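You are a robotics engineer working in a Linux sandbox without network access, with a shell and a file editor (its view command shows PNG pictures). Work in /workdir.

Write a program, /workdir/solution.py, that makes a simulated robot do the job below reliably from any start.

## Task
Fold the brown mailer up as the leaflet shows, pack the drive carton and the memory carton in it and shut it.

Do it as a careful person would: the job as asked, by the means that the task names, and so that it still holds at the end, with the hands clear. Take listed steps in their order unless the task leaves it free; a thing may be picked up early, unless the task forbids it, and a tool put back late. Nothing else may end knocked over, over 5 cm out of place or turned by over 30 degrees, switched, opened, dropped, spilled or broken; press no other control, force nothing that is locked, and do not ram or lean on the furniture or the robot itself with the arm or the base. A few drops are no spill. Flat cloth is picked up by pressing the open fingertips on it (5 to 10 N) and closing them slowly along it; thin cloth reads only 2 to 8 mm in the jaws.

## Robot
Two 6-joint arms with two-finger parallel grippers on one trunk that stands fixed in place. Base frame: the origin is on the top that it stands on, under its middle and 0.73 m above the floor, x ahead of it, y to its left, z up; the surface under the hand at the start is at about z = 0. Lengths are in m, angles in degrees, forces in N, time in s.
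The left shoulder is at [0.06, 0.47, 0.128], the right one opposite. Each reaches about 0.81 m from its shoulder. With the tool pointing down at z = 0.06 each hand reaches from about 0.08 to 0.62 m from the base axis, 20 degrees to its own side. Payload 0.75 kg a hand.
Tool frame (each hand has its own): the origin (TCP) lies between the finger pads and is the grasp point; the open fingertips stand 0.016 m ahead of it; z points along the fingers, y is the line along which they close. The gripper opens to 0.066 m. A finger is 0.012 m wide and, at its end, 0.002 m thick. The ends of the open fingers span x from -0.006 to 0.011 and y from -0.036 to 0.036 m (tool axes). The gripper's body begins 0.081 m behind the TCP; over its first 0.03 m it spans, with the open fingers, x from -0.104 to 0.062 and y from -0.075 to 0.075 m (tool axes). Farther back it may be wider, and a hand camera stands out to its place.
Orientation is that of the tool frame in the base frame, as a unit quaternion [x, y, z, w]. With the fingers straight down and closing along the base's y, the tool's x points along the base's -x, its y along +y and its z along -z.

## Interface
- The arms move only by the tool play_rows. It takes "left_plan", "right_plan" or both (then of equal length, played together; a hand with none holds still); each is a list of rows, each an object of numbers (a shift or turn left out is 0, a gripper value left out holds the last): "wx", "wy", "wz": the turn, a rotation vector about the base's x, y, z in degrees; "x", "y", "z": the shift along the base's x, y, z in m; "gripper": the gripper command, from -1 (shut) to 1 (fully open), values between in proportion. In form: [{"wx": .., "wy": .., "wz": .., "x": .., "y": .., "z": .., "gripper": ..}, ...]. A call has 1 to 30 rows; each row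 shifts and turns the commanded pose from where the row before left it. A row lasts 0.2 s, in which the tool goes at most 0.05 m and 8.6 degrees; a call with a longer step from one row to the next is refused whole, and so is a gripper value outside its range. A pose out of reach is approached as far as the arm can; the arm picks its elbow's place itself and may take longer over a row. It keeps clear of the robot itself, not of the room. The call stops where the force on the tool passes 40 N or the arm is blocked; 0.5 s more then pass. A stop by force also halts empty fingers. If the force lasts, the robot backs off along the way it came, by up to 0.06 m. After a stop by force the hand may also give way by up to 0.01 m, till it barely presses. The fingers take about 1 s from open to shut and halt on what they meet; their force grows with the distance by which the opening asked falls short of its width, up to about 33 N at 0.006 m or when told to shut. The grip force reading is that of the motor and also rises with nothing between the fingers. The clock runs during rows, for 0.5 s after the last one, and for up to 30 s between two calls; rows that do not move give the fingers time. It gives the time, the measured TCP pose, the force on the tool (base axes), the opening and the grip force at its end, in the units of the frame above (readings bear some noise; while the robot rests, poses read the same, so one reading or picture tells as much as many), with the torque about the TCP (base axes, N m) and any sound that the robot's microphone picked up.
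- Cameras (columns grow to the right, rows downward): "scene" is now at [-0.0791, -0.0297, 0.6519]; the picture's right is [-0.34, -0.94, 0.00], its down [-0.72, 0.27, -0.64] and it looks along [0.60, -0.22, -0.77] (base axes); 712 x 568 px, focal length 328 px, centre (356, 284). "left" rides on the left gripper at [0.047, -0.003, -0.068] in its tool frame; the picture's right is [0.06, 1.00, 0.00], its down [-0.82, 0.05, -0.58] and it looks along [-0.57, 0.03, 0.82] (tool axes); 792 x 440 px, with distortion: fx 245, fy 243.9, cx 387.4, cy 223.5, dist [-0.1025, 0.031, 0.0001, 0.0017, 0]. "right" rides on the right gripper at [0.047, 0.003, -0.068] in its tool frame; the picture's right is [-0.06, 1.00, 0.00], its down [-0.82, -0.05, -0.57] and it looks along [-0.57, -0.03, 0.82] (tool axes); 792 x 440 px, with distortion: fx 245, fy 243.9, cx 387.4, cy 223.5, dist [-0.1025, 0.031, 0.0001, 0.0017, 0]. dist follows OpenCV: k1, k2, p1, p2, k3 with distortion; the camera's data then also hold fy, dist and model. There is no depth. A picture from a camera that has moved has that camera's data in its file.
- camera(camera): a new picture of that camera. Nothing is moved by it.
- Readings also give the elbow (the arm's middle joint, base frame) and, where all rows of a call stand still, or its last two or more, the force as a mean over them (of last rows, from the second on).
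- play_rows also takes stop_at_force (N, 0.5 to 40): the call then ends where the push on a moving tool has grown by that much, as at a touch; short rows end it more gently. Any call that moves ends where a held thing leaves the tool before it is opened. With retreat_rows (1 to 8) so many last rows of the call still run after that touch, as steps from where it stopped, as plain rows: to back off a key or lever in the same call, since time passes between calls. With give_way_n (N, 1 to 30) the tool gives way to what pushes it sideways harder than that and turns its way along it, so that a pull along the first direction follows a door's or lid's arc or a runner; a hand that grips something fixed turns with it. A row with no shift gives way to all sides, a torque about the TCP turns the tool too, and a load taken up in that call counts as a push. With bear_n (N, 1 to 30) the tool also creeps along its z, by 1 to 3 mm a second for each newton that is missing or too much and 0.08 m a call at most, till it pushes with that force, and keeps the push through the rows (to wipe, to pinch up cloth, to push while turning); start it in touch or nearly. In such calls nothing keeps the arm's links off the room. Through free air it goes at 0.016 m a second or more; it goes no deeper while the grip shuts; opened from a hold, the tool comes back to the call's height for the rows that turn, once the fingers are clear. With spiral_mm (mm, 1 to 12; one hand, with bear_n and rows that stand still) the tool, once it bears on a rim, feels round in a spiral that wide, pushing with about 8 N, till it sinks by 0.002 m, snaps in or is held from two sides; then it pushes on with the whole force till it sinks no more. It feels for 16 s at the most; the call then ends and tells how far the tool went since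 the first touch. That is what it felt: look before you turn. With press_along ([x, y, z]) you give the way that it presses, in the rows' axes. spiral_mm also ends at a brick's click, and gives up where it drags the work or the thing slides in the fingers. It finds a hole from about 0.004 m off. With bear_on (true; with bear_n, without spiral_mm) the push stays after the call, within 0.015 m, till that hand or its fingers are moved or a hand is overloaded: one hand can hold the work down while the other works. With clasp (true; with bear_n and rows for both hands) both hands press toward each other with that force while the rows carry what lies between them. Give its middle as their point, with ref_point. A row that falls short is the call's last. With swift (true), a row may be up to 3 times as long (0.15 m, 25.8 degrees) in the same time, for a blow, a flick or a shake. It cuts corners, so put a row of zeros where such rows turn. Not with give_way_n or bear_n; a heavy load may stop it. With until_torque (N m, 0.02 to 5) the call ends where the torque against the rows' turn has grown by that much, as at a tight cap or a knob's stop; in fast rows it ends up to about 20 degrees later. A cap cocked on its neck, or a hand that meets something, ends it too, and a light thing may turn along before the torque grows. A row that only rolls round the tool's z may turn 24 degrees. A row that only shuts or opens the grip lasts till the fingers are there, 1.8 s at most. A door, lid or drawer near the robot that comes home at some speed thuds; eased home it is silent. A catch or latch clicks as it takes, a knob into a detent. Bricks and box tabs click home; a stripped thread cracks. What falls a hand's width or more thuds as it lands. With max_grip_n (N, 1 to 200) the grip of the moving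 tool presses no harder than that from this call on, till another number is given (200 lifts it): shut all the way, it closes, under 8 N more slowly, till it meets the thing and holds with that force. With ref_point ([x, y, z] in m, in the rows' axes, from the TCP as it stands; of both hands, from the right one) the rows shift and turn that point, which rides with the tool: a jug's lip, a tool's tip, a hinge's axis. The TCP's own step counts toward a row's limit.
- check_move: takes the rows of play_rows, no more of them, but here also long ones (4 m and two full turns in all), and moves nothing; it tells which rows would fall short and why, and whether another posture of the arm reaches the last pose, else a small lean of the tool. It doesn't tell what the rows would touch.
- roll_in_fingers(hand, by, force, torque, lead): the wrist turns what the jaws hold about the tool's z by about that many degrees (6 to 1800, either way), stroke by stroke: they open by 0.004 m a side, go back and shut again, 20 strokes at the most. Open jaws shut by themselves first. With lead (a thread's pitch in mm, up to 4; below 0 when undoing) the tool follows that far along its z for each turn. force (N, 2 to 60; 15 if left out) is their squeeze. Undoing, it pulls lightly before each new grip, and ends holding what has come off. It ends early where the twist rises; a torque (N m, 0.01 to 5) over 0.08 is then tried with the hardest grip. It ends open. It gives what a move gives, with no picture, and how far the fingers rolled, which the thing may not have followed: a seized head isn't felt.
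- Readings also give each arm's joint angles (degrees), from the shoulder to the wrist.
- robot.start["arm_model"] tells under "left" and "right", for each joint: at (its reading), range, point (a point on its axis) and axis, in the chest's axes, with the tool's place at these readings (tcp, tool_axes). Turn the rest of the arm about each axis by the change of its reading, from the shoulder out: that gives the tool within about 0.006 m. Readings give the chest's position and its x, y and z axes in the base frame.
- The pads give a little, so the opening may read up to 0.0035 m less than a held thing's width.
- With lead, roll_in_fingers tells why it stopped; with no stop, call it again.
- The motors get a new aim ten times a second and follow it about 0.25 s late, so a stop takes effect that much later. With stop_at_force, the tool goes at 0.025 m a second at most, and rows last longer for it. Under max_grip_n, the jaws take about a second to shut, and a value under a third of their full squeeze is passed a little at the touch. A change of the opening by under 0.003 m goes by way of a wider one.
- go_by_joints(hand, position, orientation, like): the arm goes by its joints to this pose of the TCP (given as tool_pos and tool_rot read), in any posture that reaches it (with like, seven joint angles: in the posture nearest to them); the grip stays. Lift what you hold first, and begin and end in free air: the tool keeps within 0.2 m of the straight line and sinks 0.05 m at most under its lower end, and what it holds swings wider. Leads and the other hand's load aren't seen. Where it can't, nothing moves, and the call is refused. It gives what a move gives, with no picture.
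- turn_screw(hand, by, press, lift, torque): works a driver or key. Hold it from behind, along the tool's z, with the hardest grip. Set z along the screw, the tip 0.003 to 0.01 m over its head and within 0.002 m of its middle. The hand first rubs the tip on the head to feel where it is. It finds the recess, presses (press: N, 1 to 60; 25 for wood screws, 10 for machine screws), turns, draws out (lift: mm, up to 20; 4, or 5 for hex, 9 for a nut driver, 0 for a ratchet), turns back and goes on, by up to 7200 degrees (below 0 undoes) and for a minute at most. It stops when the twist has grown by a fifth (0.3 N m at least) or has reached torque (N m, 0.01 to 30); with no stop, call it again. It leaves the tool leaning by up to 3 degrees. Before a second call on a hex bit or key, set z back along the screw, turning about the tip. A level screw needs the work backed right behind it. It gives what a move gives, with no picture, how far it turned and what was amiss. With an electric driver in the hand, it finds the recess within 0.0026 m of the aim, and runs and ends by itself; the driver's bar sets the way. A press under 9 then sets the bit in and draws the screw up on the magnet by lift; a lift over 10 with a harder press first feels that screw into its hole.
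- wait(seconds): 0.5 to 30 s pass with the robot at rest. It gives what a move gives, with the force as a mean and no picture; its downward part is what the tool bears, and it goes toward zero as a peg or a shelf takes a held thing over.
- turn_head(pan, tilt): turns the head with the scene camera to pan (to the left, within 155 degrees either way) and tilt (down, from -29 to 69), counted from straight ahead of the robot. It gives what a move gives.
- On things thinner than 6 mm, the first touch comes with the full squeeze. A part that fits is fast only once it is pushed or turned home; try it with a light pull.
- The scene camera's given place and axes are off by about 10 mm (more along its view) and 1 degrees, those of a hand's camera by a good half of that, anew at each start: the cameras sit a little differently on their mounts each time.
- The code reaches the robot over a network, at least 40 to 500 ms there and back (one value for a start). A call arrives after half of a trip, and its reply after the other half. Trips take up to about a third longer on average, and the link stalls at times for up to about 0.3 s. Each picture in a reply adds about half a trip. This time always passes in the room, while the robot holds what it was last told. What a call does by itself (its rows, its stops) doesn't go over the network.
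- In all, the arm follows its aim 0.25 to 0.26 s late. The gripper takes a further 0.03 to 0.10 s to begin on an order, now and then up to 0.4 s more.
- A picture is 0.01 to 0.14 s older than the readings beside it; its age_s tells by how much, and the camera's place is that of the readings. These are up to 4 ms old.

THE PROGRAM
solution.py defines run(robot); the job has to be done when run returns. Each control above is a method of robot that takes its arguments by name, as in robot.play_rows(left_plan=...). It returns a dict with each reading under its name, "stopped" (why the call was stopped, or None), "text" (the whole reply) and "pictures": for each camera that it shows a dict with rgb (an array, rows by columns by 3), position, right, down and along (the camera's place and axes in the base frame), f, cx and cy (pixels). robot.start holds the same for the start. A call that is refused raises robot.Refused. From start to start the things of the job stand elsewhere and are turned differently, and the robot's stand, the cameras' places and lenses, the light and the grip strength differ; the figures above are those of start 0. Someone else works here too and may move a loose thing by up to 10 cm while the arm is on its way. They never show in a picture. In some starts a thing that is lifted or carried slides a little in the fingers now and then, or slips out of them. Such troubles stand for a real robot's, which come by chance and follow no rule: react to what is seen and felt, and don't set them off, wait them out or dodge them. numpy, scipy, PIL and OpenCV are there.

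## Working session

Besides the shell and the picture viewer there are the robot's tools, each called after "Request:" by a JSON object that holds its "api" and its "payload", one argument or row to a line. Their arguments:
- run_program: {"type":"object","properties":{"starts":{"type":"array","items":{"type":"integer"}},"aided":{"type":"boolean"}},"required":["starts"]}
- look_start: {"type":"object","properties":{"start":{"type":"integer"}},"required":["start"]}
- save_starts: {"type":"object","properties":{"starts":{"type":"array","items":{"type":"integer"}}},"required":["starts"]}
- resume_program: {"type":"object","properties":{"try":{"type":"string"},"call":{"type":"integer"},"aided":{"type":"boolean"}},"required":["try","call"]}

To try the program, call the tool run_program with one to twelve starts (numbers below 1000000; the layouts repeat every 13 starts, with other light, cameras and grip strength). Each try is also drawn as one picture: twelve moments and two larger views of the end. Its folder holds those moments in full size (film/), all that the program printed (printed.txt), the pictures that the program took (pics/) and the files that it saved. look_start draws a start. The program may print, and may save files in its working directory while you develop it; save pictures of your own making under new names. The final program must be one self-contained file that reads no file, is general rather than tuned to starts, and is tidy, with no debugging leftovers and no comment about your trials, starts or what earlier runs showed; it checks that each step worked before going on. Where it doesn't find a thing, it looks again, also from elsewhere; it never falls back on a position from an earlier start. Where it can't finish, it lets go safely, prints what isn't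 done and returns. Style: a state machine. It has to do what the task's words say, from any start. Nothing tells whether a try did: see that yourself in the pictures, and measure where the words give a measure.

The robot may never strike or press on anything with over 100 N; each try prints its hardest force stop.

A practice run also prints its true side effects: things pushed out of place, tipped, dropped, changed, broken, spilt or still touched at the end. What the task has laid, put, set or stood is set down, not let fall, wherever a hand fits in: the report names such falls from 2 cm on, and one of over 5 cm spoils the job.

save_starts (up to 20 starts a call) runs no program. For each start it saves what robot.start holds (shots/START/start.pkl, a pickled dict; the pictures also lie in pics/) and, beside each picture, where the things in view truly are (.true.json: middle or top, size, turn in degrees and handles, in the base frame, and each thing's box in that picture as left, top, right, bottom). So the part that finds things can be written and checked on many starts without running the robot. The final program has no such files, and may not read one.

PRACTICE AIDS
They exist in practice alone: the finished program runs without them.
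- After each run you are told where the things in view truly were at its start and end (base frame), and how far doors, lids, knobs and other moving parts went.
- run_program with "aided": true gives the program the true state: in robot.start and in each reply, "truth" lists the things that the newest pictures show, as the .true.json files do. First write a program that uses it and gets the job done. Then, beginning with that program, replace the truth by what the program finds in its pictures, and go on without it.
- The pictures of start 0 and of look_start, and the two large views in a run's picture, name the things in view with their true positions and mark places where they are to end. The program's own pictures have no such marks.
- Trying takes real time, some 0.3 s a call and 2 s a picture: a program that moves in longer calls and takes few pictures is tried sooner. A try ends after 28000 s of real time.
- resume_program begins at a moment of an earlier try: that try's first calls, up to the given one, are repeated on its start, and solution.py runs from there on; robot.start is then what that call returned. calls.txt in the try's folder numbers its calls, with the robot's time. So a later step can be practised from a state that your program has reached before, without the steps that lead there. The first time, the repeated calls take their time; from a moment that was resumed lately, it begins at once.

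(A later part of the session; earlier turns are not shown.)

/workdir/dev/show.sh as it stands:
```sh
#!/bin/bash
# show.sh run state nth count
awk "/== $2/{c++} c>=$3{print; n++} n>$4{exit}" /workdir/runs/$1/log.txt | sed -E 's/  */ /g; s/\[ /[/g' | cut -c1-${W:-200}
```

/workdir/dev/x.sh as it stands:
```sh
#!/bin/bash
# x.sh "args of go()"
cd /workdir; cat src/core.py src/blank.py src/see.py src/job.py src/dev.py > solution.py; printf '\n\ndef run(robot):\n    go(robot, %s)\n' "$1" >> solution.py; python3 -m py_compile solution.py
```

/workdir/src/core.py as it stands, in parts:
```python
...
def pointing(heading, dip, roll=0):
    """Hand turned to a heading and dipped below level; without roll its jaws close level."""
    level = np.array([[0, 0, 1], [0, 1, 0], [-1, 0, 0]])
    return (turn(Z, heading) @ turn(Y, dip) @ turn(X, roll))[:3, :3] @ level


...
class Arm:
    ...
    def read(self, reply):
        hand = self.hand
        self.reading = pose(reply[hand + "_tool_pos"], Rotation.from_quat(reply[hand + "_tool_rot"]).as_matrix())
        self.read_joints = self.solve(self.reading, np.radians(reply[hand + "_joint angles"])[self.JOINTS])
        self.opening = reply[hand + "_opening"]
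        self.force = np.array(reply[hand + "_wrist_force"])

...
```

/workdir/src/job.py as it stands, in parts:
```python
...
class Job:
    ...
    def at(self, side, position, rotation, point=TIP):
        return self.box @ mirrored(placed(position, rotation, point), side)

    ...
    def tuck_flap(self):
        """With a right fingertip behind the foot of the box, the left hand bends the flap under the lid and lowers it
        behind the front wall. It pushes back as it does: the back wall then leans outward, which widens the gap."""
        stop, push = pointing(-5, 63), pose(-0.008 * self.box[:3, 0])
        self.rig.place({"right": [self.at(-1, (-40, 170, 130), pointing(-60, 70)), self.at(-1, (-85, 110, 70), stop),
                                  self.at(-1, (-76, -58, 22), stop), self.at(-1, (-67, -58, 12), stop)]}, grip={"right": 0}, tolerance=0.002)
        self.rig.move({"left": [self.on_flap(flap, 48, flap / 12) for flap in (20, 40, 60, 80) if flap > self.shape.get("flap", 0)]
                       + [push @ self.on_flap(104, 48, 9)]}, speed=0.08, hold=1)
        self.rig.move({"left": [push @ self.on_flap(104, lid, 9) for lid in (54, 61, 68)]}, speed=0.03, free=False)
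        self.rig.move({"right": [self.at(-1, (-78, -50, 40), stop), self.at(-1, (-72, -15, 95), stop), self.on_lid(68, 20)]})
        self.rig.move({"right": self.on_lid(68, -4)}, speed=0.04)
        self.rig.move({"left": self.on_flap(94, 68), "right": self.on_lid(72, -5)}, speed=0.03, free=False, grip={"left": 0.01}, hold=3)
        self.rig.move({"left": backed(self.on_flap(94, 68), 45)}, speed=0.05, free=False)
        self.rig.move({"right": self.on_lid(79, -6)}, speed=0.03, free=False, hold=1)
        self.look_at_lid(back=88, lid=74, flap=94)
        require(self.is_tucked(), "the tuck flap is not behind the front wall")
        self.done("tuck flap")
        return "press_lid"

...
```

```bash
cd /workdir; python3 - <<'E'
s=open('src/job.py').read()
def rep(a,b):
    global s
    assert s.count(a)==1,a
    s=s.replace(a,b)
rep('''[self.at(-1, (-40, 170, 130), pointing(-60, 70)), self.at(-1, (-85, 110, 70), stop),
                                  self.at(-1, (-76, -58, 22), stop), self.at(-1, (-67, -58, 12), stop)]}, grip={"right": 0}, tolerance=0.002)''','''[self.at(-1, (-30, 170, 140), pointing(-50, 75)), self.at(-1, (-82, 80, 85), pointing(-30, 78)),
                                  self.at(-1, (-80, -20, 50), pointing(-12, 68)), self.at(-1, (-76, -58, 22), stop),
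                                  self.at(-1, (-67, -58, 12), stop)]}, grip={"right": 0}, tolerance=0.002)''')
rep('self.at(-1, (-72, -15, 95), stop)','self.at(-1, (-72, -30, 95), pointing(-30, 65))')
open('src/job.py','w').write(s)
E
dev/x.sh ""; GAP=.025 python3 dev/dry.py 2>&1 | tail -7
```

```text
176 WARN tuck_flap+4 right post
179 WARN tuck_flap+10 right post
180 WARN tuck_flap+11 r.rail/Flap r.rail/Lid
181 WARN tuck_flap+12 r.rail/Flap
183 WARN tuck_flap+14 r.rail/Flap
PRINT The mailer is folded, packed and shut.
```

Request:
{"api": "run_program", "payload": {
  "starts": [46,48,49,50,51,52,53,55,56,67],
  "aided": true
}}

```text
start 46: the program ran to its end; ended at 872 s after 336 calls; force stops 0; side effects: none; picture: runs/098_start46/film.png
truly, at the start (base frame, m): brown mailer middle [0.337, 0.013, 0.002], turned 102.0 degrees; drive carton middle [0.237, -0.361, 0.013], turned -138.0 degrees; brown mailer inside top [0.333, 0.012, 0.003], turned 102.0 degrees; memory carton middle [0.305, -0.435, 0.013], turned -138.0 degrees; brown mailer back wall middle [0.248, -0.005, 0.002], turned to -0.0 degrees (shut 90.0, open 0.0); brown mailer left back ear middle [0.274, -0.124, 0.002], turned to 0.0 degrees (shut 90.0, open 0.0); brown mailer right back ear middle [0.225, 0.114, 0.002], turned to 0.0 degrees (shut 90.0, open 0.0); brown mailer front wall middle [0.425, 0.031, 0.002], turned to 0.0 degrees (shut 90.0, open 0.0); brown mailer lid middle [0.161, -0.023, 0.002], turned to -0.0 degrees (shut 90.0, open 0.0); brown mailer left outer wall middle [0.363, -0.114, 0.002], turned to -0.0 degrees (shut 90.0, open 0.0); brown mailer right outer wall middle [0.311, 0.14, 0.002], turned to -0.0 degrees (shut 90.0, open 0.0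); brown mailer left wall top middle [0.37, -0.149, 0.002], turned to 0.0 degrees (shut 90.0, open 0.0); brown mailer right wall top middle [0.304, 0.174, 0.002], turned to 0.0 degrees (shut 90.0, open 0.0); brown mailer left lid wing middle [0.182, -0.131, 0.002], turned to 0.0 degrees (shut 90.0, open 0.0); brown mailer right lid wing middle [0.138, 0.085, 0.002], turned to 0.0 degrees (shut 90.0, open 0.0); brown mailer left front ear middle [0.448, -0.088, 0.002], turned to -0.0 degrees (shut 90.0, open 0.0)
truly, at the end (base frame, m): brown mailer middle [0.237, 0.002, 0.002], turned 72.0 degrees; brown mailer right wall top middle [0.267, 0.092, 0.065], turned to 79.1 degrees (shut 90.0, open 0.0); order tray middle [0.271, -0.398, 0.006], turned -138.0 degrees; brown mailer right outer wall middle [0.268, 0.095, 0.033], turned to 89.6 degrees (shut 90.0, open 0.0); brown mailer right inner wall middle [0.266, 0.088, 0.035], turned to 100.1 degrees (shut 90.0, open 0.0); brown mailer left wall top middle [0.207, -0.089, 0.065], turned to 79.8 degrees (shut 90.0, open 0.0); brown mailer left front ear middle [0.242, -0.1, 0.035], turned to 89.8 degrees (shut 90.0, open 0.0); brown mailer right front ear middle [0.302, 0.08, 0.035], turned to 89.7 degrees (shut 90.0, open 0.0); brown mailer left outer wall middle [0.206, -0.092, 0.033], turned to 89.6 degrees (shut 90.0, open 0.0); brown mailer left inner wall middle [0.208, -0.085, 0.035], turned to 99.5 degrees (shut 90.0, open 0.0); brown mailer left lid wing middle [0.205, -0.08, 0.039], turned to 89.0 degrees (shut 90.0, open 0.0); brown mailer lid middle [0.233, 0.003, 0.062], turned to 94.7 degrees (shut 90.0, open 0.0); brown mailer front wall middle [0.297, -0.018, 0.033], turned to 83.2 degrees (shut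 90.0, open 0.0); brown mailer tuck flap middle [0.289, -0.016, 0.032], turned to 84.3 degrees (shut 90.0, open 0.0); brown mailer back wall middle [0.18, 0.021, 0.033], turned to 87.6 degrees (shut 90.0, open 0.0)
truly, parts that move: brown mailer back wall turns from 90 (shut) to 0 (open) degrees: -0 at the start, -0 to 128.1 on the way, 87.6 at the end; brown mailer left back ear turns from 90 (shut) to 0 (open) degrees: 0 at the start, 0 to 147.2 on the way, 89.5 at the end; brown mailer right back ear turns from 90 (shut) to 0 (open) degrees: 0 at the start, 0 to 153.3 on the way, 89.5 at the end; brown mailer front wall turns from 90 (shut) to 0 (open) degrees: 0 at the start, 0 to 89.4 on the way, 83.2 at the end; brown mailer lid turns from 90 (shut) to 0 (open) degrees: -0 at the start, -3.9 to 94.7 on the way, 94.7 at the end; brown mailer left outer wall turns from 90 (shut) to 0 (open) degrees: -0 at the start, -3.2 to 90.5 on the way, 89.6 at the end; brown mailer right outer wall turns from 90 (shut) to 0 (open) degrees: -0 at the start, -8.6 to 90.4 on the way, 89.6 at the end; brown mailer left wall top turns from 90 (shut) to 0 (open) degrees: 0 at the start, 0 to 97.7 on the way, 79.8 at the end
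The mailer is folded, packed and shut.

start 48: the program ran to its end; ended at 758 s after 308 calls; force stops 0; side effects: none; picture: runs/098_start48/film.png
truly, at the start (base frame, m): brown mailer middle [0.237, 0.065, 0.002], turned 115.0 degrees; drive carton middle [0.278, -0.294, 0.013], turned 156.0 degrees; brown mailer inside top [0.233, 0.064, 0.003], turned 115.0 degrees; memory carton middle [0.237, -0.386, 0.013], turned 156.0 degrees; brown mailer left outer wall middle [0.291, -0.053, 0.002], turned to -0.0 degrees (shut 90.0, open 0.0); brown mailer left front ear middle [0.368, -0.008, 0.002], turned to -0.0 degrees (shut 90.0, open 0.0); brown mailer front wall middle [0.319, 0.103, 0.002], turned to 0.0 degrees (shut 90.0, open 0.0); brown mailer left wall top middle [0.305, -0.085, 0.002], turned to 0.0 degrees (shut 90.0, open 0.0); brown mailer left back ear middle [0.206, -0.082, 0.002], turned to 0.0 degrees (shut 90.0, open 0.0); brown mailer left inner wall middle [0.32, -0.116, 0.002], turned to 0.0 degrees (shut 90.0, open 0.0); brown mailer back wall middle [0.154, 0.028, 0.002], turned to -0.0 degrees (shut 90.0, open 0.0); brown mailer right front ear middle [0.267, 0.213, 0.002], turned to -0.0 degrees (shut 90.0, open 0.0); brown mailer right outer wall middle [0.182, 0.183, 0.002], turned to -0.0 degrees (shut 90.0, open 0.0); brown mailer left lid wing middle [0.119, -0.11, 0.002], turned to 0.0 degrees (shut 90.0, open 0.0); brown mailer lid middle [0.073, -0.01, 0.002], turned to -0.0 degrees (shut 90.0, open 0.0); order tray middle [0.257, -0.34, 0.006], turned 156.0 degrees
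truly, at the end (base frame, m): brown mailer middle [0.248, 0.006, 0.002], turned 77.0 degrees; order tray middle [0.257, -0.34, 0.006], turned 156.0 degrees; brown mailer right wall top middle [0.269, 0.098, 0.065], turned to 80.0 degrees (shut 90.0, open 0.0); brown mailer right outer wall middle [0.27, 0.102, 0.033], turned to 89.6 degrees (shut 90.0, open 0.0); brown mailer left wall top middle [0.227, -0.087, 0.065], turned to 82.3 degrees (shut 90.0, open 0.0); brown mailer right inner wall middle [0.268, 0.095, 0.035], turned to 99.2 degrees (shut 90.0, open 0.0); brown mailer right front ear middle [0.305, 0.09, 0.035], turned to 89.8 degrees (shut 90.0, open 0.0); brown mailer left front ear middle [0.263, -0.095, 0.035], turned to 89.9 degrees (shut 90.0, open 0.0); brown mailer left outer wall middle [0.226, -0.091, 0.033], turned to 89.6 degrees (shut 90.0, open 0.0); brown mailer left inner wall middle [0.228, -0.084, 0.034], turned to 97.0 degrees (shut 90.0, open 0.0); brown mailer left lid wing middle [0.226, -0.079, 0.039], turned to 89.0 degrees (shut 90.0, open 0.0); brown mailer lid middle [0.245, 0.006, 0.062], turned to 93.6 degrees (shut 90.0, open 0.0); brown mailer back wall middle [0.19, 0.019, 0.033], turned to 88.7 degrees (shut 90.0, open 0.0); brown mailer front wall middle [0.309, -0.008, 0.033], turned to 83.4 degrees (shut 90.0, open 0.0); brown mailer tuck flap middle [0.302, -0.007, 0.032], turned to 85.6 degrees (shut 90.0, open 0.0)
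truly, parts that move: brown mailer left outer wall turns from 90 (shut) to 0 (open) degrees: -0 at the start, -0.7 to 90.4 on the way, 89.6 at the end; brown mailer left front ear turns from 90 (shut) to 0 (open) degrees: -0 at the start, -1.2 to 166.1 on the way, 89.9 at the end; brown mailer front wall turns from 90 (shut) to 0 (open) degrees: 0 at the start, 0 to 89.6 on the way, 83.4 at the end; brown mailer left wall top turns from 90 (shut) to 0 (open) degrees: 0 at the start, 0 to 99.1 on the way, 82.3 at the end; brown mailer left back ear turns from 90 (shut) to 0 (open) degrees: 0 at the start, 0 to 148.5 on the way, 89.5 at the end; brown mailer left inner wall turns from 90 (shut) to 0 (open) degrees: 0 at the start, 0 to 110.3 on the way, 97 at the end; brown mailer back wall turns from 90 (shut) to 0 (open) degrees: -0 at the start, -0 to 127.7 on the way, 88.7 at the end; brown mailer right front ear turns from 90 (shut) to 0 (open) degrees: -0 at the start, -0 to 157.5 on the way, 89.8 at the end
The mailer is folded, packed and shut.

start 49: the program ran to its end; ended at 754 s after 316 calls; force stops 0; side effects: none; picture: runs/098_start49/film.png
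truly, at the start (base frame, m): brown mailer middle [0.331, 0.054, 0.002], turned 88.0 degrees; drive carton middle [0.14, -0.302, 0.013], turned -94.0 degrees; brown mailer inside top [0.327, 0.054, 0.003], turned 88.0 degrees; memory carton middle [0.24, -0.309, 0.013], turned -94.0 degrees; brown mailer back wall middle [0.241, 0.058, 0.002], turned to -0.0 degrees (shut 90.0, open 0.0); brown mailer left back ear middle [0.237, -0.063, 0.002], turned to 0.0 degrees (shut 90.0, open 0.0); brown mailer left outer wall middle [0.326, -0.076, 0.002], turned to -0.0 degrees (shut 90.0, open 0.0); brown mailer left wall top middle [0.324, -0.111, 0.002], turned to 0.0 degrees (shut 90.0, open 0.0); brown mailer front wall middle [0.422, 0.05, 0.002], turned to -0.0 degrees (shut 90.0, open 0.0); brown mailer left front ear middle [0.415, -0.071, 0.002], turned to -0.0 degrees (shut 90.0, open 0.0); brown mailer left inner wall middle [0.323, -0.145, 0.002], turned to 0.0 degrees (shut 90.0, open 0.0); brown mailer left lid wing middle [0.147, -0.049, 0.002], turned to 0.0 degrees (shut 90.0, open 0.0); brown mailer lid middle [0.152, 0.062, 0.002], turned to -0.0 degrees (shut 90.0, open 0.0); brown mailer right back ear middle [0.248, 0.179, 0.002], turned to 0.0 degrees (shut 90.0, open 0.0); brown mailer right outer wall middle [0.337, 0.184, 0.002], turned to -0.0 degrees (shut 90.0, open 0.0); brown mailer right lid wing middle [0.156, 0.172, 0.002], turned to 0.0 degrees (shut 90.0, open 0.0)
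truly, at the end (base frame, m): brown mailer middle [0.239, 0.005, 0.002], turned 73.0 degrees; order tray middle [0.19, -0.306, 0.006], turned -94.0 degrees; brown mailer right wall top middle [0.266, 0.096, 0.065], turned to 81.8 degrees (shut 90.0, open 0.0); brown mailer right outer wall middle [0.267, 0.099, 0.033], turned to 89.6 degrees (shut 90.0, open 0.0); brown mailer right inner wall middle [0.265, 0.093, 0.035], turned to 97.5 degrees (shut 90.0, open 0.0); brown mailer left wall top middle [0.211, -0.086, 0.065], turned to 82.7 degrees (shut 90.0, open 0.0); brown mailer left front ear middle [0.246, -0.096, 0.035], turned to 89.8 degrees (shut 90.0, open 0.0); brown mailer right front ear middle [0.301, 0.086, 0.035], turned to 89.7 degrees (shut 90.0, open 0.0); brown mailer left outer wall middle [0.21, -0.089, 0.033], turned to 89.6 degrees (shut 90.0, open 0.0); brown mailer left inner wall middle [0.212, -0.083, 0.034], turned to 96.5 degrees (shut 90.0, open 0.0); brown mailer left lid wing middle [0.209, -0.077, 0.039], turned to 89.0 degrees (shut 90.0, open 0.0); brown mailer lid middle [0.234, 0.006, 0.062], turned to 94.9 degrees (shut 90.0, open 0.0); brown mailer front wall middle [0.298, -0.013, 0.033], turned to 83.5 degrees (shut 90.0, open 0.0); brown mailer tuck flap middle [0.291, -0.011, 0.032], turned to 84.1 degrees (shut 90.0, open 0.0); brown mailer back wall middle [0.181, 0.022, 0.033], turned to 87.4 degrees (shut 90.0, open 0.0)
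truly, parts that move: brown mailer back wall turns from 90 (shut) to 0 (open) degrees: -0 at the start, -0 to 124.8 on the way, 87.4 at the end; brown mailer left back ear turns from 90 (shut) to 0 (open) degrees: 0 at the start, 0 to 147.3 on the way, 89.5 at the end; brown mailer left outer wall turns from 90 (shut) to 0 (open) degrees: -0 at the start, -0.7 to 90.4 on the way, 89.6 at the end; brown mailer left wall top turns from 90 (shut) to 0 (open) degrees: 0 at the start, 0 to 98.9 on the way, 82.7 at the end; brown mailer front wall turns from 90 (shut) to 0 (open) degrees: -0 at the start, -0 to 89.4 on the way, 83.5 at the end; brown mailer left front ear turns from 90 (shut) to 0 (open) degrees: -0 at the start, -2.6 to 165.1 on the way, 89.8 at the end; brown mailer left inner wall turns from 90 (shut) to 0 (open) degrees: 0 at the start, 0 to 103.8 on the way, 96.5 at the end; brown mailer left lid wing turns from 90 (shut) to 0 (open) degrees: 0 at the start, 0 to 96.3 on the way, 89 at the end
The mailer is folded, packed and shut.

start 50: the program ran to its end; ended at 797 s after 309 calls; force stops 0; side effects: none; picture: runs/098_start50/film.png
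truly, at the start (base frame, m): brown mailer middle [0.255, 0.075, 0.002], turned 70.0 degrees; drive carton middle [0.23, -0.284, 0.013], turned -150.0 degrees; brown mailer inside top [0.251, 0.076, 0.003], turned 70.0 degrees; memory carton middle [0.28, -0.371, 0.013], turned -150.0 degrees; brown mailer front wall middle [0.34, 0.044, 0.002], turned to 0.0 degrees (shut 90.0, open 0.0); brown mailer left front ear middle [0.297, -0.07, 0.002], turned to -0.0 degrees (shut 90.0, open 0.0); brown mailer right front ear middle [0.381, 0.158, 0.002], turned to -0.0 degrees (shut 90.0, open 0.0); brown mailer left outer wall middle [0.21, -0.047, 0.002], turned to -0.0 degrees (shut 90.0, open 0.0); brown mailer left wall top middle [0.198, -0.08, 0.002], turned to 0.0 degrees (shut 90.0, open 0.0); brown mailer right outer wall middle [0.3, 0.197, 0.002], turned to -0.0 degrees (shut 90.0, open 0.0); brown mailer back wall middle [0.17, 0.106, 0.002], turned to -0.0 degrees (shut 90.0, open 0.0); brown mailer left inner wall middle [0.186, -0.112, 0.002], turned to 0.0 degrees (shut 90.0, open 0.0); brown mailer right wall top middle [0.312, 0.23, 0.002], turned to 0.0 degrees (shut 90.0, open 0.0); brown mailer left back ear middle [0.129, -0.008, 0.002], turned to 0.0 degrees (shut 90.0, open 0.0); brown mailer right back ear middle [0.213, 0.22, 0.002], turned to 0.0 degrees (shut 90.0, open 0.0); order tray middle [0.255, -0.328, 0.006], turned -150.0 degrees
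truly, at the end (base frame, m): brown mailer middle [0.246, 0.009, 0.002], turned 81.0 degrees; order tray middle [0.255, -0.328, 0.006], turned -150.0 degrees; brown mailer right wall top middle [0.261, 0.103, 0.065], turned to 78.7 degrees (shut 90.0, open 0.0); brown mailer right outer wall middle [0.262, 0.106, 0.033], turned to 89.6 degrees (shut 90.0, open 0.0); brown mailer left wall top middle [0.231, -0.085, 0.065], turned to 81.9 degrees (shut 90.0, open 0.0); brown mailer right inner wall middle [0.261, 0.099, 0.035], turned to 100.5 degrees (shut 90.0, open 0.0); brown mailer right front ear middle [0.297, 0.097, 0.035], turned to 89.6 degrees (shut 90.0, open 0.0); brown mailer left front ear middle [0.267, -0.091, 0.035], turned to 89.8 degrees (shut 90.0, open 0.0); brown mailer left outer wall middle [0.23, -0.089, 0.033], turned to 89.6 degrees (shut 90.0, open 0.0); brown mailer left inner wall middle [0.231, -0.082, 0.035], turned to 97.4 degrees (shut 90.0, open 0.0); brown mailer lid middle [0.241, 0.009, 0.062], turned to 95.1 degrees (shut 90.0, open 0.0); brown mailer back wall middle [0.186, 0.018, 0.033], turned to 87.2 degrees (shut 90.0, open 0.0); brown mailer front wall middle [0.308, -0.001, 0.033], turned to 83.3 degrees (shut 90.0, open 0.0); brown mailer tuck flap middle [0.3, 0.0, 0.032], turned to 83.9 degrees (shut 90.0, open 0.0)
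truly, parts that move: brown mailer front wall turns from 90 (shut) to 0 (open) degrees: 0 at the start, 0 to 91.2 on the way, 83.3 at the end; brown mailer left front ear turns from 90 (shut) to 0 (open) degrees: -0 at the start, -0 to 166.2 on the way, 89.8 at the end; brown mailer right front ear turns from 90 (shut) to 0 (open) degrees: -0 at the start, -0 to 164.4 on the way, 89.6 at the end; brown mailer left outer wall turns from 90 (shut) to 0 (open) degrees: -0 at the start, -1.7 to 90.4 on the way, 89.6 at the end; brown mailer left wall top turns from 90 (shut) to 0 (open) degrees: 0 at the start, 0 to 98.8 on the way, 81.9 at the end; brown mailer right outer wall turns from 90 (shut) to 0 (open) degrees: -0 at the start, -8 to 90.8 on the way, 89.6 at the end; brown mailer back wall turns from 90 (shut) to 0 (open) degrees: -0 at the start, -0 to 127.9 on the way, 87.2 at the end; brown mailer left inner wall turns from 90 (shut) to 0 (open) degrees: 0 at the start, 0 to 111.3 on the way, 97.4 at the end
The mailer is folded, packed and shut.

start 51: the program ran to its end; ended at 767 s after 291 calls; force stops 0; side effects: none; picture: runs/098_start51/film.png
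truly, at the start (base frame, m): brown mailer middle [0.215, 0.014, 0.002], turned 103.0 degrees; drive carton middle [0.262, -0.32, 0.013], turned 93.0 degrees; brown mailer inside top [0.211, 0.013, 0.003], turned 103.0 degrees; memory carton middle [0.162, -0.324, 0.013], turned 93.0 degrees; order tray middle [0.212, -0.322, 0.006], turned 93.0 degrees; brown mailer left inner wall middle [0.261, -0.179, 0.002], turned to 0.0 degrees (shut 90.0, open 0.0); brown mailer left wall top middle [0.253, -0.146, 0.002], turned to 0.0 degrees (shut 90.0, open 0.0); brown mailer right front ear middle [0.274, 0.153, 0.002], turned to -0.0 degrees (shut 90.0, open 0.0)
truly, at the end (base frame, m): brown mailer middle [0.25, 0.005, 0.002], turned 78.0 degrees; order tray middle [0.212, -0.322, 0.006], turned 93.0 degrees; brown mailer right wall top middle [0.27, 0.098, 0.065], turned to 83.1 degrees (shut 90.0, open 0.0); brown mailer right outer wall middle [0.271, 0.101, 0.033], turned to 89.6 degrees (shut 90.0, open 0.0); brown mailer left wall top middle [0.23, -0.088, 0.065], turned to 83.7 degrees (shut 90.0, open 0.0); brown mailer right lid wing middle [0.263, 0.091, 0.039], turned to 89.0 degrees (shut 90.0, open 0.0); brown mailer right inner wall middle [0.27, 0.094, 0.034], turned to 96.2 degrees (shut 90.0, open 0.0); brown mailer right front ear middle [0.306, 0.09, 0.034], turned to 89.6 degrees (shut 90.0, open 0.0); brown mailer left front ear middle [0.266, -0.096, 0.034], turned to 89.7 degrees (shut 90.0, open 0.0); brown mailer left outer wall middle [0.229, -0.092, 0.033], turned to 89.6 degrees (shut 90.0, open 0.0); brown mailer left inner wall middle [0.231, -0.085, 0.034], turned to 95.6 degrees (shut 90.0, open 0.0); brown mailer left lid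 wing middle [0.226, -0.079, 0.039], turned to 89.0 degrees (shut 90.0, open 0.0); brown mailer lid middle [0.245, 0.006, 0.062], turned to 95.7 degrees (shut 90.0, open 0.0); brown mailer back wall middle [0.191, 0.018, 0.033], turned to 86.6 degrees (shut 90.0, open 0.0); brown mailer front wall middle [0.311, -0.008, 0.033], turned to 83.6 degrees (shut 90.0, open 0.0); brown mailer tuck flap middle [0.303, -0.007, 0.032], turned to 83.3 degrees (shut 90.0, open 0.0)
truly, parts that move: brown mailer left inner wall turns from 90 (shut) to 0 (open) degrees: 0 at the start, 0 to 99.9 on the way, 95.6 at the end; brown mailer left wall top turns from 90 (shut) to 0 (open) degrees: 0 at the start, 0 to 98.7 on the way, 83.7 at the end; brown mailer right front ear turns from 90 (shut) to 0 (open) degrees: -0 at the start, -0 to 153.6 on the way, 89.6 at the end; brown mailer right inner wall turns from 90 (shut) to 0 (open) degrees: 0 at the start, 0 to 104.7 on the way, 96.2 at the end; brown mailer right wall top turns from 90 (shut) to 0 (open) degrees: 0 at the start, 0 to 90.6 on the way, 83.1 at the end; brown mailer right outer wall turns from 90 (shut) to 0 (open) degrees: -0 at the start, -5.9 to 90.4 on the way, 89.6 at the end; brown mailer left outer wall turns from 90 (shut) to 0 (open) degrees: -0 at the start, -0.3 to 90.4 on the way, 89.6 at the end; brown mailer left front ear turns from 90 (shut) to 0 (open) degrees: -0 at the start, -0 to 166.2 on the way, 89.7 at the end
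The mailer is folded, packed and shut.

start 52: the program ran to its end; ended at 771 s after 322 calls; force stops 0; side effects: none; picture: runs/098_start52/film.png
truly, at the start (base frame, m): brown mailer middle [0.326, 0.081, 0.002], turned 98.0 degrees; drive carton middle [0.239, -0.296, 0.013], turned -128.0 degrees; brown mailer inside top [0.322, 0.081, 0.003], turned 98.0 degrees; memory carton middle [0.318, -0.357, 0.013], turned -128.0 degrees; brown mailer front wall middle [0.415, 0.095, 0.002], turned to 0.0 degrees (shut 90.0, open 0.0); brown mailer left outer wall middle [0.344, -0.047, 0.002], turned to -0.0 degrees (shut 90.0, open 0.0); brown mailer left front ear middle [0.431, -0.025, 0.002], turned to -0.0 degrees (shut 90.0, open 0.0); brown mailer back wall middle [0.236, 0.068, 0.002], turned to -0.0 degrees (shut 90.0, open 0.0); brown mailer left wall top middle [0.35, -0.082, 0.002], turned to 0.0 degrees (shut 90.0, open 0.0); brown mailer left back ear middle [0.255, -0.051, 0.002], turned to 0.0 degrees (shut 90.0, open 0.0); brown mailer right outer wall middle [0.307, 0.21, 0.002], turned to -0.0 degrees (shut 90.0, open 0.0); brown mailer right front ear middle [0.396, 0.214, 0.002], turned to -0.0 degrees (shut 90.0, open 0.0); brown mailer left inner wall middle [0.355, -0.116, 0.002], turned to 0.0 degrees (shut 90.0, open 0.0); order tray middle [0.278, -0.326, 0.006], turned -128.0 degrees; brown mailer right back ear middle [0.22, 0.188, 0.002], turned to 0.0 degrees (shut 90.0, open 0.0); brown mailer right wall top middle [0.302, 0.245, 0.002], turned to 0.0 degrees (shut 90.0, open 0.0)
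truly, at the end (base frame, m): brown mailer middle [0.24, 0.006, 0.002], turned 76.0 degrees; order tray middle [0.278, -0.326, 0.006], turned -128.0 degrees; brown mailer right wall top middle [0.263, 0.098, 0.065], turned to 79.7 degrees (shut 90.0, open 0.0); brown mailer right outer wall middle [0.264, 0.102, 0.033], turned to 89.6 degrees (shut 90.0, open 0.0); brown mailer right inner wall middle [0.262, 0.095, 0.035], turned to 99.6 degrees (shut 90.0, open 0.0); brown mailer right front ear middle [0.298, 0.089, 0.035], turned to 89.8 degrees (shut 90.0, open 0.0); brown mailer left wall top middle [0.216, -0.086, 0.065], turned to 80.3 degrees (shut 90.0, open 0.0); brown mailer left front ear middle [0.252, -0.095, 0.035], turned to 89.8 degrees (shut 90.0, open 0.0); brown mailer left outer wall middle [0.216, -0.089, 0.033], turned to 89.6 degrees (shut 90.0, open 0.0); brown mailer left inner wall middle [0.217, -0.083, 0.035], turned to 99.0 degrees (shut 90.0, open 0.0); brown mailer lid middle [0.235, 0.007, 0.062], turned to 95.2 degrees (shut 90.0, open 0.0); brown mailer back wall middle [0.181, 0.021, 0.033], turned to 87.1 degrees (shut 90.0, open 0.0); brown mailer front wall middle [0.3, -0.009, 0.033], turned to 83.3 degrees (shut 90.0, open 0.0); brown mailer tuck flap middle [0.292, -0.007, 0.032], turned to 83.8 degrees (shut 90.0, open 0.0)
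truly, parts that move: brown mailer front wall turns from 90 (shut) to 0 (open) degrees: 0 at the start, -0.1 to 89 on the way, 83.3 at the end; brown mailer left outer wall turns from 90 (shut) to 0 (open) degrees: -0 at the start, -0.2 to 90.4 on the way, 89.6 at the end; brown mailer left front ear turns from 90 (shut) to 0 (open) degrees: -0 at the start, -0 to 163.8 on the way, 89.8 at the end; brown mailer back wall turns from 90 (shut) to 0 (open) degrees: -0 at the start, -0.1 to 127.3 on the way, 87.1 at the end; brown mailer left wall top turns from 90 (shut) to 0 (open) degrees: 0 at the start, 0 to 98.7 on the way, 80.3 at the end; brown mailer left back ear turns from 90 (shut) to 0 (open) degrees: 0 at the start, 0 to 147.6 on the way, 89.5 at the end; brown mailer right outer wall turns from 90 (shut) to 0 (open) degrees: -0 at the start, -6.7 to 90.5 on the way, 89.6 at the end; brown mailer right front ear turns from 90 (shut) to 0 (open) degrees: -0 at the start, -0 to 156.9 on the way, 89.8 at the end
The mailer is folded, packed and shut.

start 53: the program ran to its end; ended at 885 s after 356 calls; force stops 0; side effects: none; picture: runs/098_start53/film.png
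truly, at the start (base frame, m): brown mailer middle [0.221, 0.018, 0.002], turned 58.0 degrees; drive carton middle [0.23, -0.295, 0.013], turned -134.0 degrees; brown mailer inside top [0.218, 0.021, 0.003], turned 58.0 degrees; memory carton middle [0.302, -0.365, 0.013], turned -134.0 degrees; brown mailer front wall middle [0.298, -0.03, 0.002], turned to 0.0 degrees (shut 90.0, open 0.0); brown mailer right front ear middle [0.361, 0.074, 0.002], turned to -0.0 degrees (shut 90.0, open 0.0); brown mailer right outer wall middle [0.29, 0.128, 0.002], turned to -0.0 degrees (shut 90.0, open 0.0); brown mailer left front ear middle [0.232, -0.132, 0.002], turned to -0.0 degrees (shut 90.0, open 0.0); brown mailer left outer wall middle [0.152, -0.092, 0.002], turned to -0.0 degrees (shut 90.0, open 0.0); brown mailer back wall middle [0.144, 0.067, 0.002], turned to -0.0 degrees (shut 90.0, open 0.0); order tray middle [0.266, -0.33, 0.006], turned -134.0 degrees; brown mailer right wall top middle [0.309, 0.158, 0.002], turned to 0.0 degrees (shut 90.0, open 0.0); brown mailer right back ear middle [0.21, 0.168, 0.002], turned to 0.0 degrees (shut 90.0, open 0.0); brown mailer left wall top middle [0.133, -0.121, 0.002], turned to 0.0 degrees (shut 90.0, open 0.0); brown mailer right inner wall middle [0.327, 0.187, 0.002], turned to 0.0 degrees (shut 90.0, open 0.0); brown mailer left back ear middle [0.081, -0.037, 0.002], turned to 0.0 degrees (shut 90.0, open 0.0)
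truly, at the end (base frame, m): brown mailer middle [0.315, 0.011, 0.002], turned 122.0 degrees; order tray middle [0.268, -0.331, 0.006], turned -135.0 degrees; brown mailer right wall top middle [0.264, 0.092, 0.065], turned to 79.5 degrees (shut 90.0, open 0.0); brown mailer right lid wing middle [0.263, 0.082, 0.048], turned to 88.8 degrees (shut 90.0, open 0.0); brown mailer right outer wall middle [0.263, 0.095, 0.033], turned to 89.6 degrees (shut 90.0, open 0.0); brown mailer left back ear middle [0.334, -0.089, 0.035], turned to 89.7 degrees (shut 90.0, open 0.0); brown mailer right inner wall middle [0.266, 0.089, 0.035], turned to 99.8 degrees (shut 90.0, open 0.0); brown mailer left wall top middle [0.365, -0.07, 0.065], turned to 80.7 degrees (shut 90.0, open 0.0); brown mailer left lid wing middle [0.356, -0.066, 0.048], turned to 88.8 degrees (shut 90.0, open 0.0); brown mailer left outer wall middle [0.367, -0.073, 0.033], turned to 89.6 degrees (shut 90.0, open 0.0); brown mailer left inner wall middle [0.363, -0.067, 0.035], turned to 98.6 degrees (shut 90.0, open 0.0); brown mailer tuck flap middle [0.36, 0.039, 0.05], turned to 85.6 degrees (shut 90.0, open 0.0); brown mailer left front ear middle [0.396, -0.05, 0.035], turned to 89.6 degrees (shut 90.0, open 0.0); brown mailer lid middle [0.307, 0.006, 0.071], turned to 90.1 degrees (shut 90.0, open 0.0); brown mailer front wall middle [0.368, 0.044, 0.033], turned to 83.4 degrees (shut 90.0, open 0.0); brown mailer back wall middle [0.261, -0.022, 0.033], turned to 83.4 degrees (shut 90.0, open 0.0)
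truly, parts that move: brown mailer front wall turns from 90 (shut) to 0 (open) degrees: 0 at the start, 0 to 89.5 on the way, 83.4 at the end; brown mailer right front ear turns from 90 (shut) to 0 (open) degrees: -0 at the start, -0 to 154 on the way, 89.5 at the end; brown mailer right outer wall turns from 90 (shut) to 0 (open) degrees: -0 at the start, -5.1 to 90.5 on the way, 89.6 at the end; brown mailer left front ear turns from 90 (shut) to 0 (open) degrees: -0 at the start, -2.1 to 165.1 on the way, 89.6 at the end; brown mailer left outer wall turns from 90 (shut) to 0 (open) degrees: -0 at the start, -1.9 to 90.4 on the way, 89.6 at the end; brown mailer back wall turns from 90 (shut) to 0 (open) degrees: -0 at the start, -0 to 126.4 on the way, 83.4 at the end; brown mailer right wall top turns from 90 (shut) to 0 (open) degrees: 0 at the start, 0 to 88.9 on the way, 79.5 at the end; brown mailer right back ear turns from 90 (shut) to 0 (open) degrees: 0 at the start, 0 to 153.6 on the way, 89.5 at the end
press_lid: the mailer is not seen
recover: the mailer is not seen
recover: the mailer is not seen
recover: the mailer is not seen
recover: the mailer is not seen
Not done: lid

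start 55: the program ran to its end; ended at 1059 s after 369 calls; force stops 19, the hardest at 44 N; side effects: none; picture: runs/098_start55/film.png
truly, at the start (base frame, m): brown mailer middle [0.349, 0.031, 0.002], turned 109.0 degrees; drive carton middle [0.272, -0.437, 0.013], turned 27.0 degrees; brown mailer inside top [0.345, 0.029, 0.003], turned 109.0 degrees; memory carton middle [0.228, -0.347, 0.013], turned 27.0 degrees; order tray middle [0.25, -0.392, 0.006], turned 27.0 degrees; brown mailer left inner wall middle [0.412, -0.158, 0.002], turned to 0.0 degrees (shut 90.0, open 0.0); brown mailer left wall top middle [0.402, -0.126, 0.002], turned to 0.0 degrees (shut 90.0, open 0.0); brown mailer left back ear middle [0.303, -0.113, 0.002], turned to 0.0 degrees (shut 90.0, open 0.0); brown mailer left lid wing middle [0.213, -0.131, 0.002], turned to 0.0 degrees (shut 90.0, open 0.0); brown mailer left outer wall middle [0.39, -0.092, 0.002], turned to -0.0 degrees (shut 90.0, open 0.0); brown mailer right inner wall middle [0.285, 0.219, 0.002], turned to 0.0 degrees (shut 90.0, open 0.0); brown mailer right front ear middle [0.395, 0.174, 0.002], turned to -0.0 degrees (shut 90.0, open 0.0); brown mailer right wall top middle [0.296, 0.187, 0.002], turned to 0.0 degrees (shut 90.0, open 0.0); brown mailer left front ear middle [0.472, -0.056, 0.002], turned to -0.0 degrees (shut 90.0, open 0.0); brown mailer right outer wall middle [0.307, 0.154, 0.002], turned to -0.0 degrees (shut 90.0, open 0.0); brown mailer back wall middle [0.263, 0.002, 0.002], turned to -0.0 degrees (shut 90.0, open 0.0)
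truly, at the end (base frame, m): brown mailer middle [0.287, -0.005, 0.002], turned 78.0 degrees; drive carton middle [0.272, -0.437, 0.013], turned 27.0 degrees; brown mailer inside top [0.283, -0.004, 0.003], turned 78.0 degrees; memory carton middle [0.228, -0.347, 0.013], turned 27.0 degrees; brown mailer right lid wing middle [0.201, 0.126, 0.11], turned to 0.6 degrees (shut 90.0, open 0.0); brown mailer left wall top middle [0.259, -0.139, 0.055], turned to 46.4 degrees (shut 90.0, open 0.0); brown mailer right wall top middle [0.315, 0.128, 0.055], turned to 42.7 degrees (shut 90.0, open 0.0); brown mailer left inner wall middle [0.265, -0.111, 0.071], turned to 57.2 degrees (shut 90.0, open 0.0); brown mailer right inner wall middle [0.309, 0.1, 0.07], turned to 63.4 degrees (shut 90.0, open 0.0); order tray middle [0.25, -0.392, 0.006], turned 27.0 degrees; brown mailer left front ear middle [0.322, -0.114, 0.041], turned to 81.0 degrees (shut 90.0, open 0.0); brown mailer left outer wall middle [0.263, -0.12, 0.026], turned to 51.8 degrees (shut 90.0, open 0.0); brown mailer right back ear middle [0.258, 0.101, 0.04], turned to 83.8 degrees (shut 90.0, open 0.0); brown mailer right outer wall middle [0.312, 0.11, 0.027], turned to 52.6 degrees (shut 90.0, open 0.0); brown mailer left lid wing middle [0.155, -0.09, 0.11], turned to 0.3 degrees (shut 90.0, open 0.0); brown mailer left back ear middle [0.216, -0.093, 0.04], turned to 76.3 degrees (shut 90.0, open 0.0)
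truly, parts that move: brown mailer left inner wall turns from 90 (shut) to 0 (open) degrees: 0 at the start, 0 to 116.9 on the way, 57.2 at the end; brown mailer left wall top turns from 90 (shut) to 0 (open) degrees: 0 at the start, 0 to 99.4 on the way, 46.4 at the end; brown mailer left back ear turns from 90 (shut) to 0 (open) degrees: 0 at the start, 0 to 148 on the way, 76.3 at the end; brown mailer left lid wing turns from 90 (shut) to 0 (open) degrees: 0 at the start, -2.4 to 8 on the way, 0.3 at the end; brown mailer left outer wall turns from 90 (shut) to 0 (open) degrees: -0 at the start, -3.7 to 90.4 on the way, 51.8 at the end; brown mailer right inner wall turns from 90 (shut) to 0 (open) degrees: 0 at the start, 0 to 115 on the way, 63.4 at the end; brown mailer right front ear turns from 90 (shut) to 0 (open) degrees: -0 at the start, -0 to 155 on the way, 84.9 at the end; brown mailer right wall top turns from 90 (shut) to 0 (open) degrees: 0 at the start, 0 to 80.6 on the way, 42.7 at the end
roll_inner: a hand does not get where it should: stopped in row 7 (right hand): the force on the tool passed its limit at 40 N
leave_wall: the left wall springs open
lay_back: a hand does not get where it should: stopped in row 6 (right hand): the force on the tool passed its limit at 40 N
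roll_inner: a hand does not get where it should: stopped in row 9 (right hand): the force on the tool passed its limit at 40 N
leave_wall: the left wall springs open
leave_wall: the left wall springs open
leave_wall: the left wall springs open
roll_inner: a hand does not get where it should: stopped in row 8 (right hand): the force on the tool passed its limit at 40 N
leave_wall: the left wall springs open
Not done: left wall, drive carton, memory carton, lid wings, tuck flap, lid

start 56: the program ran to its end; ended at 804 s after 322 calls; force stops 1, the hardest at 40 N; side effects: none; picture: runs/098_start56/film.png
truly, at the start (base frame, m): brown mailer middle [0.24, 0.087, 0.002], turned 93.0 degrees; drive carton middle [0.236, -0.3, 0.013], turned -154.0 degrees; brown mailer inside top [0.236, 0.087, 0.003], turned 93.0 degrees; memory carton middle [0.28, -0.39, 0.013], turned -154.0 degrees; brown mailer left front ear middle [0.336, -0.029, 0.002], turned to -0.0 degrees (shut 90.0, open 0.0); brown mailer front wall middle [0.33, 0.092, 0.002], turned to 0.0 degrees (shut 90.0, open 0.0); brown mailer left outer wall middle [0.247, -0.043, 0.002], turned to -0.0 degrees (shut 90.0, open 0.0); brown mailer left wall top middle [0.249, -0.077, 0.002], turned to 0.0 degrees (shut 90.0, open 0.0); brown mailer left inner wall middle [0.251, -0.112, 0.002], turned to 0.0 degrees (shut 90.0, open 0.0); brown mailer right front ear middle [0.322, 0.213, 0.002], turned to -0.0 degrees (shut 90.0, open 0.0); brown mailer left back ear middle [0.158, -0.039, 0.002], turned to 0.0 degrees (shut 90.0, open 0.0); brown mailer back wall middle [0.149, 0.082, 0.002], turned to -0.0 degrees (shut 90.0, open 0.0); order tray middle [0.258, -0.345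, 0.006], turned -154.0 degrees; brown mailer right outer wall middle [0.232, 0.217, 0.002], turned to -0.0 degrees (shut 90.0, open 0.0); brown mailer right wall top middle [0.23, 0.252, 0.002], turned to 0.0 degrees (shut 90.0, open 0.0); brown mailer right back ear middle [0.144, 0.203, 0.002], turned to 0.0 degrees (shut 90.0, open 0.0)
truly, at the end (base frame, m): brown mailer middle [0.24, 0.005, 0.002], turned 77.0 degrees; order tray middle [0.258, -0.345, 0.006], turned -154.0 degrees; brown mailer right wall top middle [0.26, 0.098, 0.065], turned to 80.9 degrees (shut 90.0, open 0.0); brown mailer right outer wall middle [0.261, 0.101, 0.033], turned to 89.6 degrees (shut 90.0, open 0.0); brown mailer left wall top middle [0.219, -0.088, 0.065], turned to 81.5 degrees (shut 90.0, open 0.0); brown mailer right inner wall middle [0.26, 0.094, 0.035], turned to 98.3 degrees (shut 90.0, open 0.0); brown mailer right front ear middle [0.296, 0.089, 0.035], turned to 89.8 degrees (shut 90.0, open 0.0); brown mailer left front ear middle [0.254, -0.096, 0.035], turned to 89.8 degrees (shut 90.0, open 0.0); brown mailer left outer wall middle [0.218, -0.091, 0.033], turned to 89.6 degrees (shut 90.0, open 0.0); brown mailer left inner wall middle [0.219, -0.084, 0.035], turned to 97.8 degrees (shut 90.0, open 0.0); brown mailer lid middle [0.236, 0.006, 0.062], turned to 94.3 degrees (shut 90.0, open 0.0); brown mailer front wall middle [0.301, -0.009, 0.033], turned to 83.4 degrees (shut 90.0, open 0.0); brown mailer tuck flap middle [0.293, -0.007, 0.032], turned to 84.7 degrees (shut 90.0, open 0.0); brown mailer back wall middle [0.181, 0.018, 0.033], turned to 88.0 degrees (shut 90.0, open 0.0)
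truly, parts that move: brown mailer left front ear turns from 90 (shut) to 0 (open) degrees: -0 at the start, -2.2 to 163.9 on the way, 89.8 at the end; brown mailer front wall turns from 90 (shut) to 0 (open) degrees: 0 at the start, 0 to 88.4 on the way, 83.4 at the end; brown mailer left outer wall turns from 90 (shut) to 0 (open) degrees: -0 at the start, -1.3 to 90.4 on the way, 89.6 at the end; brown mailer left wall top turns from 90 (shut) to 0 (open) degrees: 0 at the start, 0 to 98.6 on the way, 81.5 at the end; brown mailer left inner wall turns from 90 (shut) to 0 (open) degrees: 0 at the start, 0 to 108.3 on the way, 97.8 at the end; brown mailer right front ear turns from 90 (shut) to 0 (open) degrees: -0 at the start, -0 to 164.7 on the way, 89.8 at the end; brown mailer left back ear turns from 90 (shut) to 0 (open) degrees: 0 at the start, 0 to 146.8 on the way, 89.5 at the end; brown mailer back wall turns from 90 (shut) to 0 (open) degrees: -0 at the start, -0 to 121 on the way, 88 at the end
The mailer is folded, packed and shut.

start 67: the program ran to its end; ended at 718 s after 309 calls; force stops 0; side effects: none; picture: runs/098_start67/film.png
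truly, at the start (base frame, m): brown mailer middle [0.324, 0.054, 0.002], turned 74.0 degrees; drive carton middle [0.316, -0.419, 0.013], turned 103.0 degrees; brown mailer inside top [0.32, 0.056, 0.003], turned 74.0 degrees; memory carton middle [0.218, -0.441, 0.013], turned 103.0 degrees; brown mailer left outer wall middle [0.288, -0.071, 0.002], turned to -0.0 degrees (shut 90.0, open 0.0); brown mailer left back ear middle [0.205, -0.038, 0.002], turned to 0.0 degrees (shut 90.0, open 0.0); brown mailer back wall middle [0.236, 0.079, 0.002], turned to -0.0 degrees (shut 90.0, open 0.0); brown mailer left wall top middle [0.279, -0.104, 0.002], turned to 0.0 degrees (shut 90.0, open 0.0); brown mailer left front ear middle [0.376, -0.086, 0.002], turned to -0.0 degrees (shut 90.0, open 0.0); brown mailer front wall middle [0.41, 0.03, 0.002], turned to 0.0 degrees (shut 90.0, open 0.0); brown mailer left inner wall middle [0.269, -0.137, 0.002], turned to 0.0 degrees (shut 90.0, open 0.0); brown mailer left lid wing middle [0.12, -0.002, 0.002], turned to 0.0 degrees (shut 90.0, open 0.0); brown mailer lid middle [0.151, 0.104, 0.002], turned to -0.0 degrees (shut 90.0, open 0.0); brown mailer right outer wall middle [0.359, 0.18, 0.002], turned to -0.0 degrees (shut 90.0, open 0.0); order tray middle [0.267, -0.43, 0.006], turned 103.0 degrees; brown mailer right back ear middle [0.271, 0.195, 0.002], turned to 0.0 degrees (shut 90.0, open 0.0)
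truly, at the end (base frame, m): brown mailer middle [0.254, 0.013, 0.002], turned 81.0 degrees; brown mailer right wall top middle [0.268, 0.107, 0.065], turned to 79.8 degrees (shut 90.0, open 0.0); brown mailer right outer wall middle [0.268, 0.111, 0.033], turned to 89.6 degrees (shut 90.0, open 0.0); brown mailer right inner wall middle [0.267, 0.104, 0.035], turned to 99.5 degrees (shut 90.0, open 0.0); brown mailer right front ear middle [0.304, 0.102, 0.034], turned to 89.5 degrees (shut 90.0, open 0.0); order tray middle [0.26, -0.431, 0.006], turned 103.0 degrees; brown mailer left wall top middle [0.239, -0.081, 0.065], turned to 84.6 degrees (shut 90.0, open 0.0); brown mailer left front ear middle [0.275, -0.086, 0.034], turned to 89.8 degrees (shut 90.0, open 0.0); brown mailer left outer wall middle [0.239, -0.084, 0.033], turned to 89.6 degrees (shut 90.0, open 0.0); brown mailer left inner wall middle [0.24, -0.077, 0.034], turned to 94.7 degrees (shut 90.0, open 0.0); brown mailer lid middle [0.25, 0.014, 0.062], turned to 94.4 degrees (shut 90.0, open 0.0); brown mailer back wall middle [0.194, 0.022, 0.033], turned to 87.9 degrees (shut 90.0, open 0.0); brown mailer tuck flap middle [0.308, 0.005, 0.032], turned to 84.7 degrees (shut 90.0, open 0.0); brown mailer front wall middle [0.315, 0.004, 0.033], turned to 83.5 degrees (shut 90.0, open 0.0)
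truly, parts that move: brown mailer left outer wall turns from 90 (shut) to 0 (open) degrees: -0 at the start, -0.3 to 90.4 on the way, 89.6 at the end; brown mailer left back ear turns from 90 (shut) to 0 (open) degrees: 0 at the start, 0 to 147.8 on the way, 89.5 at the end; brown mailer back wall turns from 90 (shut) to 0 (open) degrees: -0 at the start, -0 to 125.4 on the way, 87.9 at the end; brown mailer left wall top turns from 90 (shut) to 0 (open) degrees: 0 at the start, 0 to 98.7 on the way, 84.6 at the end; brown mailer left front ear turns from 90 (shut) to 0 (open) degrees: -0 at the start, -1.1 to 164.7 on the way, 89.8 at the end; brown mailer front wall turns from 90 (shut) to 0 (open) degrees: 0 at the start, 0 to 89.3 on the way, 83.5 at the end; brown mailer left inner wall turns from 90 (shut) to 0 (open) degrees: 0 at the start, 0 to 102 on the way, 94.7 at the end; brown mailer left lid wing turns from 90 (shut) to 0 (open) degrees: 0 at the start, -0.3 to 92.4 on the way, 88.5 at the end
The mailer is folded, packed and shut.
```

```bash
cd /workdir; W=190 dev/show.sh 098_start53 tuck_flap 1 34
```

```text
301 == tuck_flap clock 670
306 mv tuck_flap+4 R[-67 55 3] e[0 -3 -9] F[-8 31 -2] o0.0
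307 mv tuck_flap+7 L[38 80 106] e[4 7 -2] F[-10 3 1] o3.0/32
308 mv tuck_flap+9 L[46 80 72] e[3 7 1] F[-11 4 5] o3.0/32
309 mv tuck_flap+10 R[-46 -5 96] e[-10 -5 -2] F[-14 14 -2] o0.0
310 mv tuck_flap+11 R[-36 -4 78] e[-9 -4 2] F[-16 -7 6] o0.0
311 mv tuck_flap+12 L[68 92 65] e[10 19 -8] F[23 7 -8] o14.0 R[-24 -3 75] e[2 -3 3] F[-10 -7 6] o0.0
312 !! tuck_flap+13 stopped in row 5 (left hand): the held thing left the tool [] [2.2 2.9 -0.8] [-1.5 -7. -1.5]
313 mv tuck_flap+13 L[54 120 91] e[4 8 -2] F[-6 4 -3] o10.4/0
314 mv tuck_flap+14 R[-13 2 76] e[11 2 9] F[-4 0 4] o0.0
315 mv look_at_lid+2 L[94 132 125] e[-1 -3 -10] F[5 -1 -6] o65.8
316 carton dri [5 30 12 0 0]
316 carton mem [13 -35 12 0 0]
317 look look_at_lid+3 fit 0.54 (270 29 y-56.9 t0 l0 r0) err [-31 39 0] [0 0 -89] B=83/88 Lid=74/75 Flap=88/90
317 == press_lid clock 712
318 mv press_lid+3 L[40 59 122] e[0 -1 -3] F[33 11 0] o0.0
319 mv press_lid+4 L[45 53 81] e[3 -7 25] F[21 5 20] o0.0
320 mv press_lid+5 L[43 57 108] e[1 -3 8] F[-11 -4 -7] o0.0 R[7 -26 124] e[12 11 9] F[0 0 -10] o0.0
321 mv press_lid+6 L[27 144 110] e[-2 2 -6] F[2 0 -4] o0.0 R[269 -160 196] e[-2 -1 6] F[-1 0 -10] o0.0
322 mv look_at_lid+2 L[36 127 106] e[4 0 -4] F[-4 -1 -7] o66.1
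324 look look_at_lid+3 fit 0.33 (270 29 y-56.9 t0 l0 r0) err [-31 39 0] [0 0 -89] Lid=90/75 Flap=86/90
PRINT press_lid: the mailer is not seen
324 == recover clock 745
325 mv withdraw+7 L[30 164 124] e[0 -2 -20] F[-2 -3 -7] o66.1
326 mv withdraw+8 L[-207 149 197] e[-1 -4 7] F[13 6 4] o66.1
327 mv withdraw+7 R[271 -160 208] e[1 -1 7] F[1 1 -10] o0.0
328 mv withdraw+8 R[272 -159 187] e[1 -1 -3] F[-1 2 7] o0.0
329 mv look_at_lid+2 L[37 131 108] e[5 4 -2] F[4 2 6] o66.1
331 look look_at_lid+3 fit 0.22 (270 29 y-56.9 t0 l0 r0) err [-31 39 0] [0 0 -89] Lid=90/75 Flap=86/90
PRINT recover: the mailer is not seen
331 == recover clock 774
332 mv withdraw+7 L[27 174 135] e[6 5 -13] F[19 8 -2] o66.1
333 mv withdraw+8 L[-209 149 203] e[-2 -4 13] F[13 6 4] o66.1
334 mv withdraw+7 R[272 -161 180] e[0 -1 -3] F[-1 1 7] o0.0
335 mv withdraw+8 R[271 -156 193] e[0 2 3] F[1 0 -9] o0.0
```

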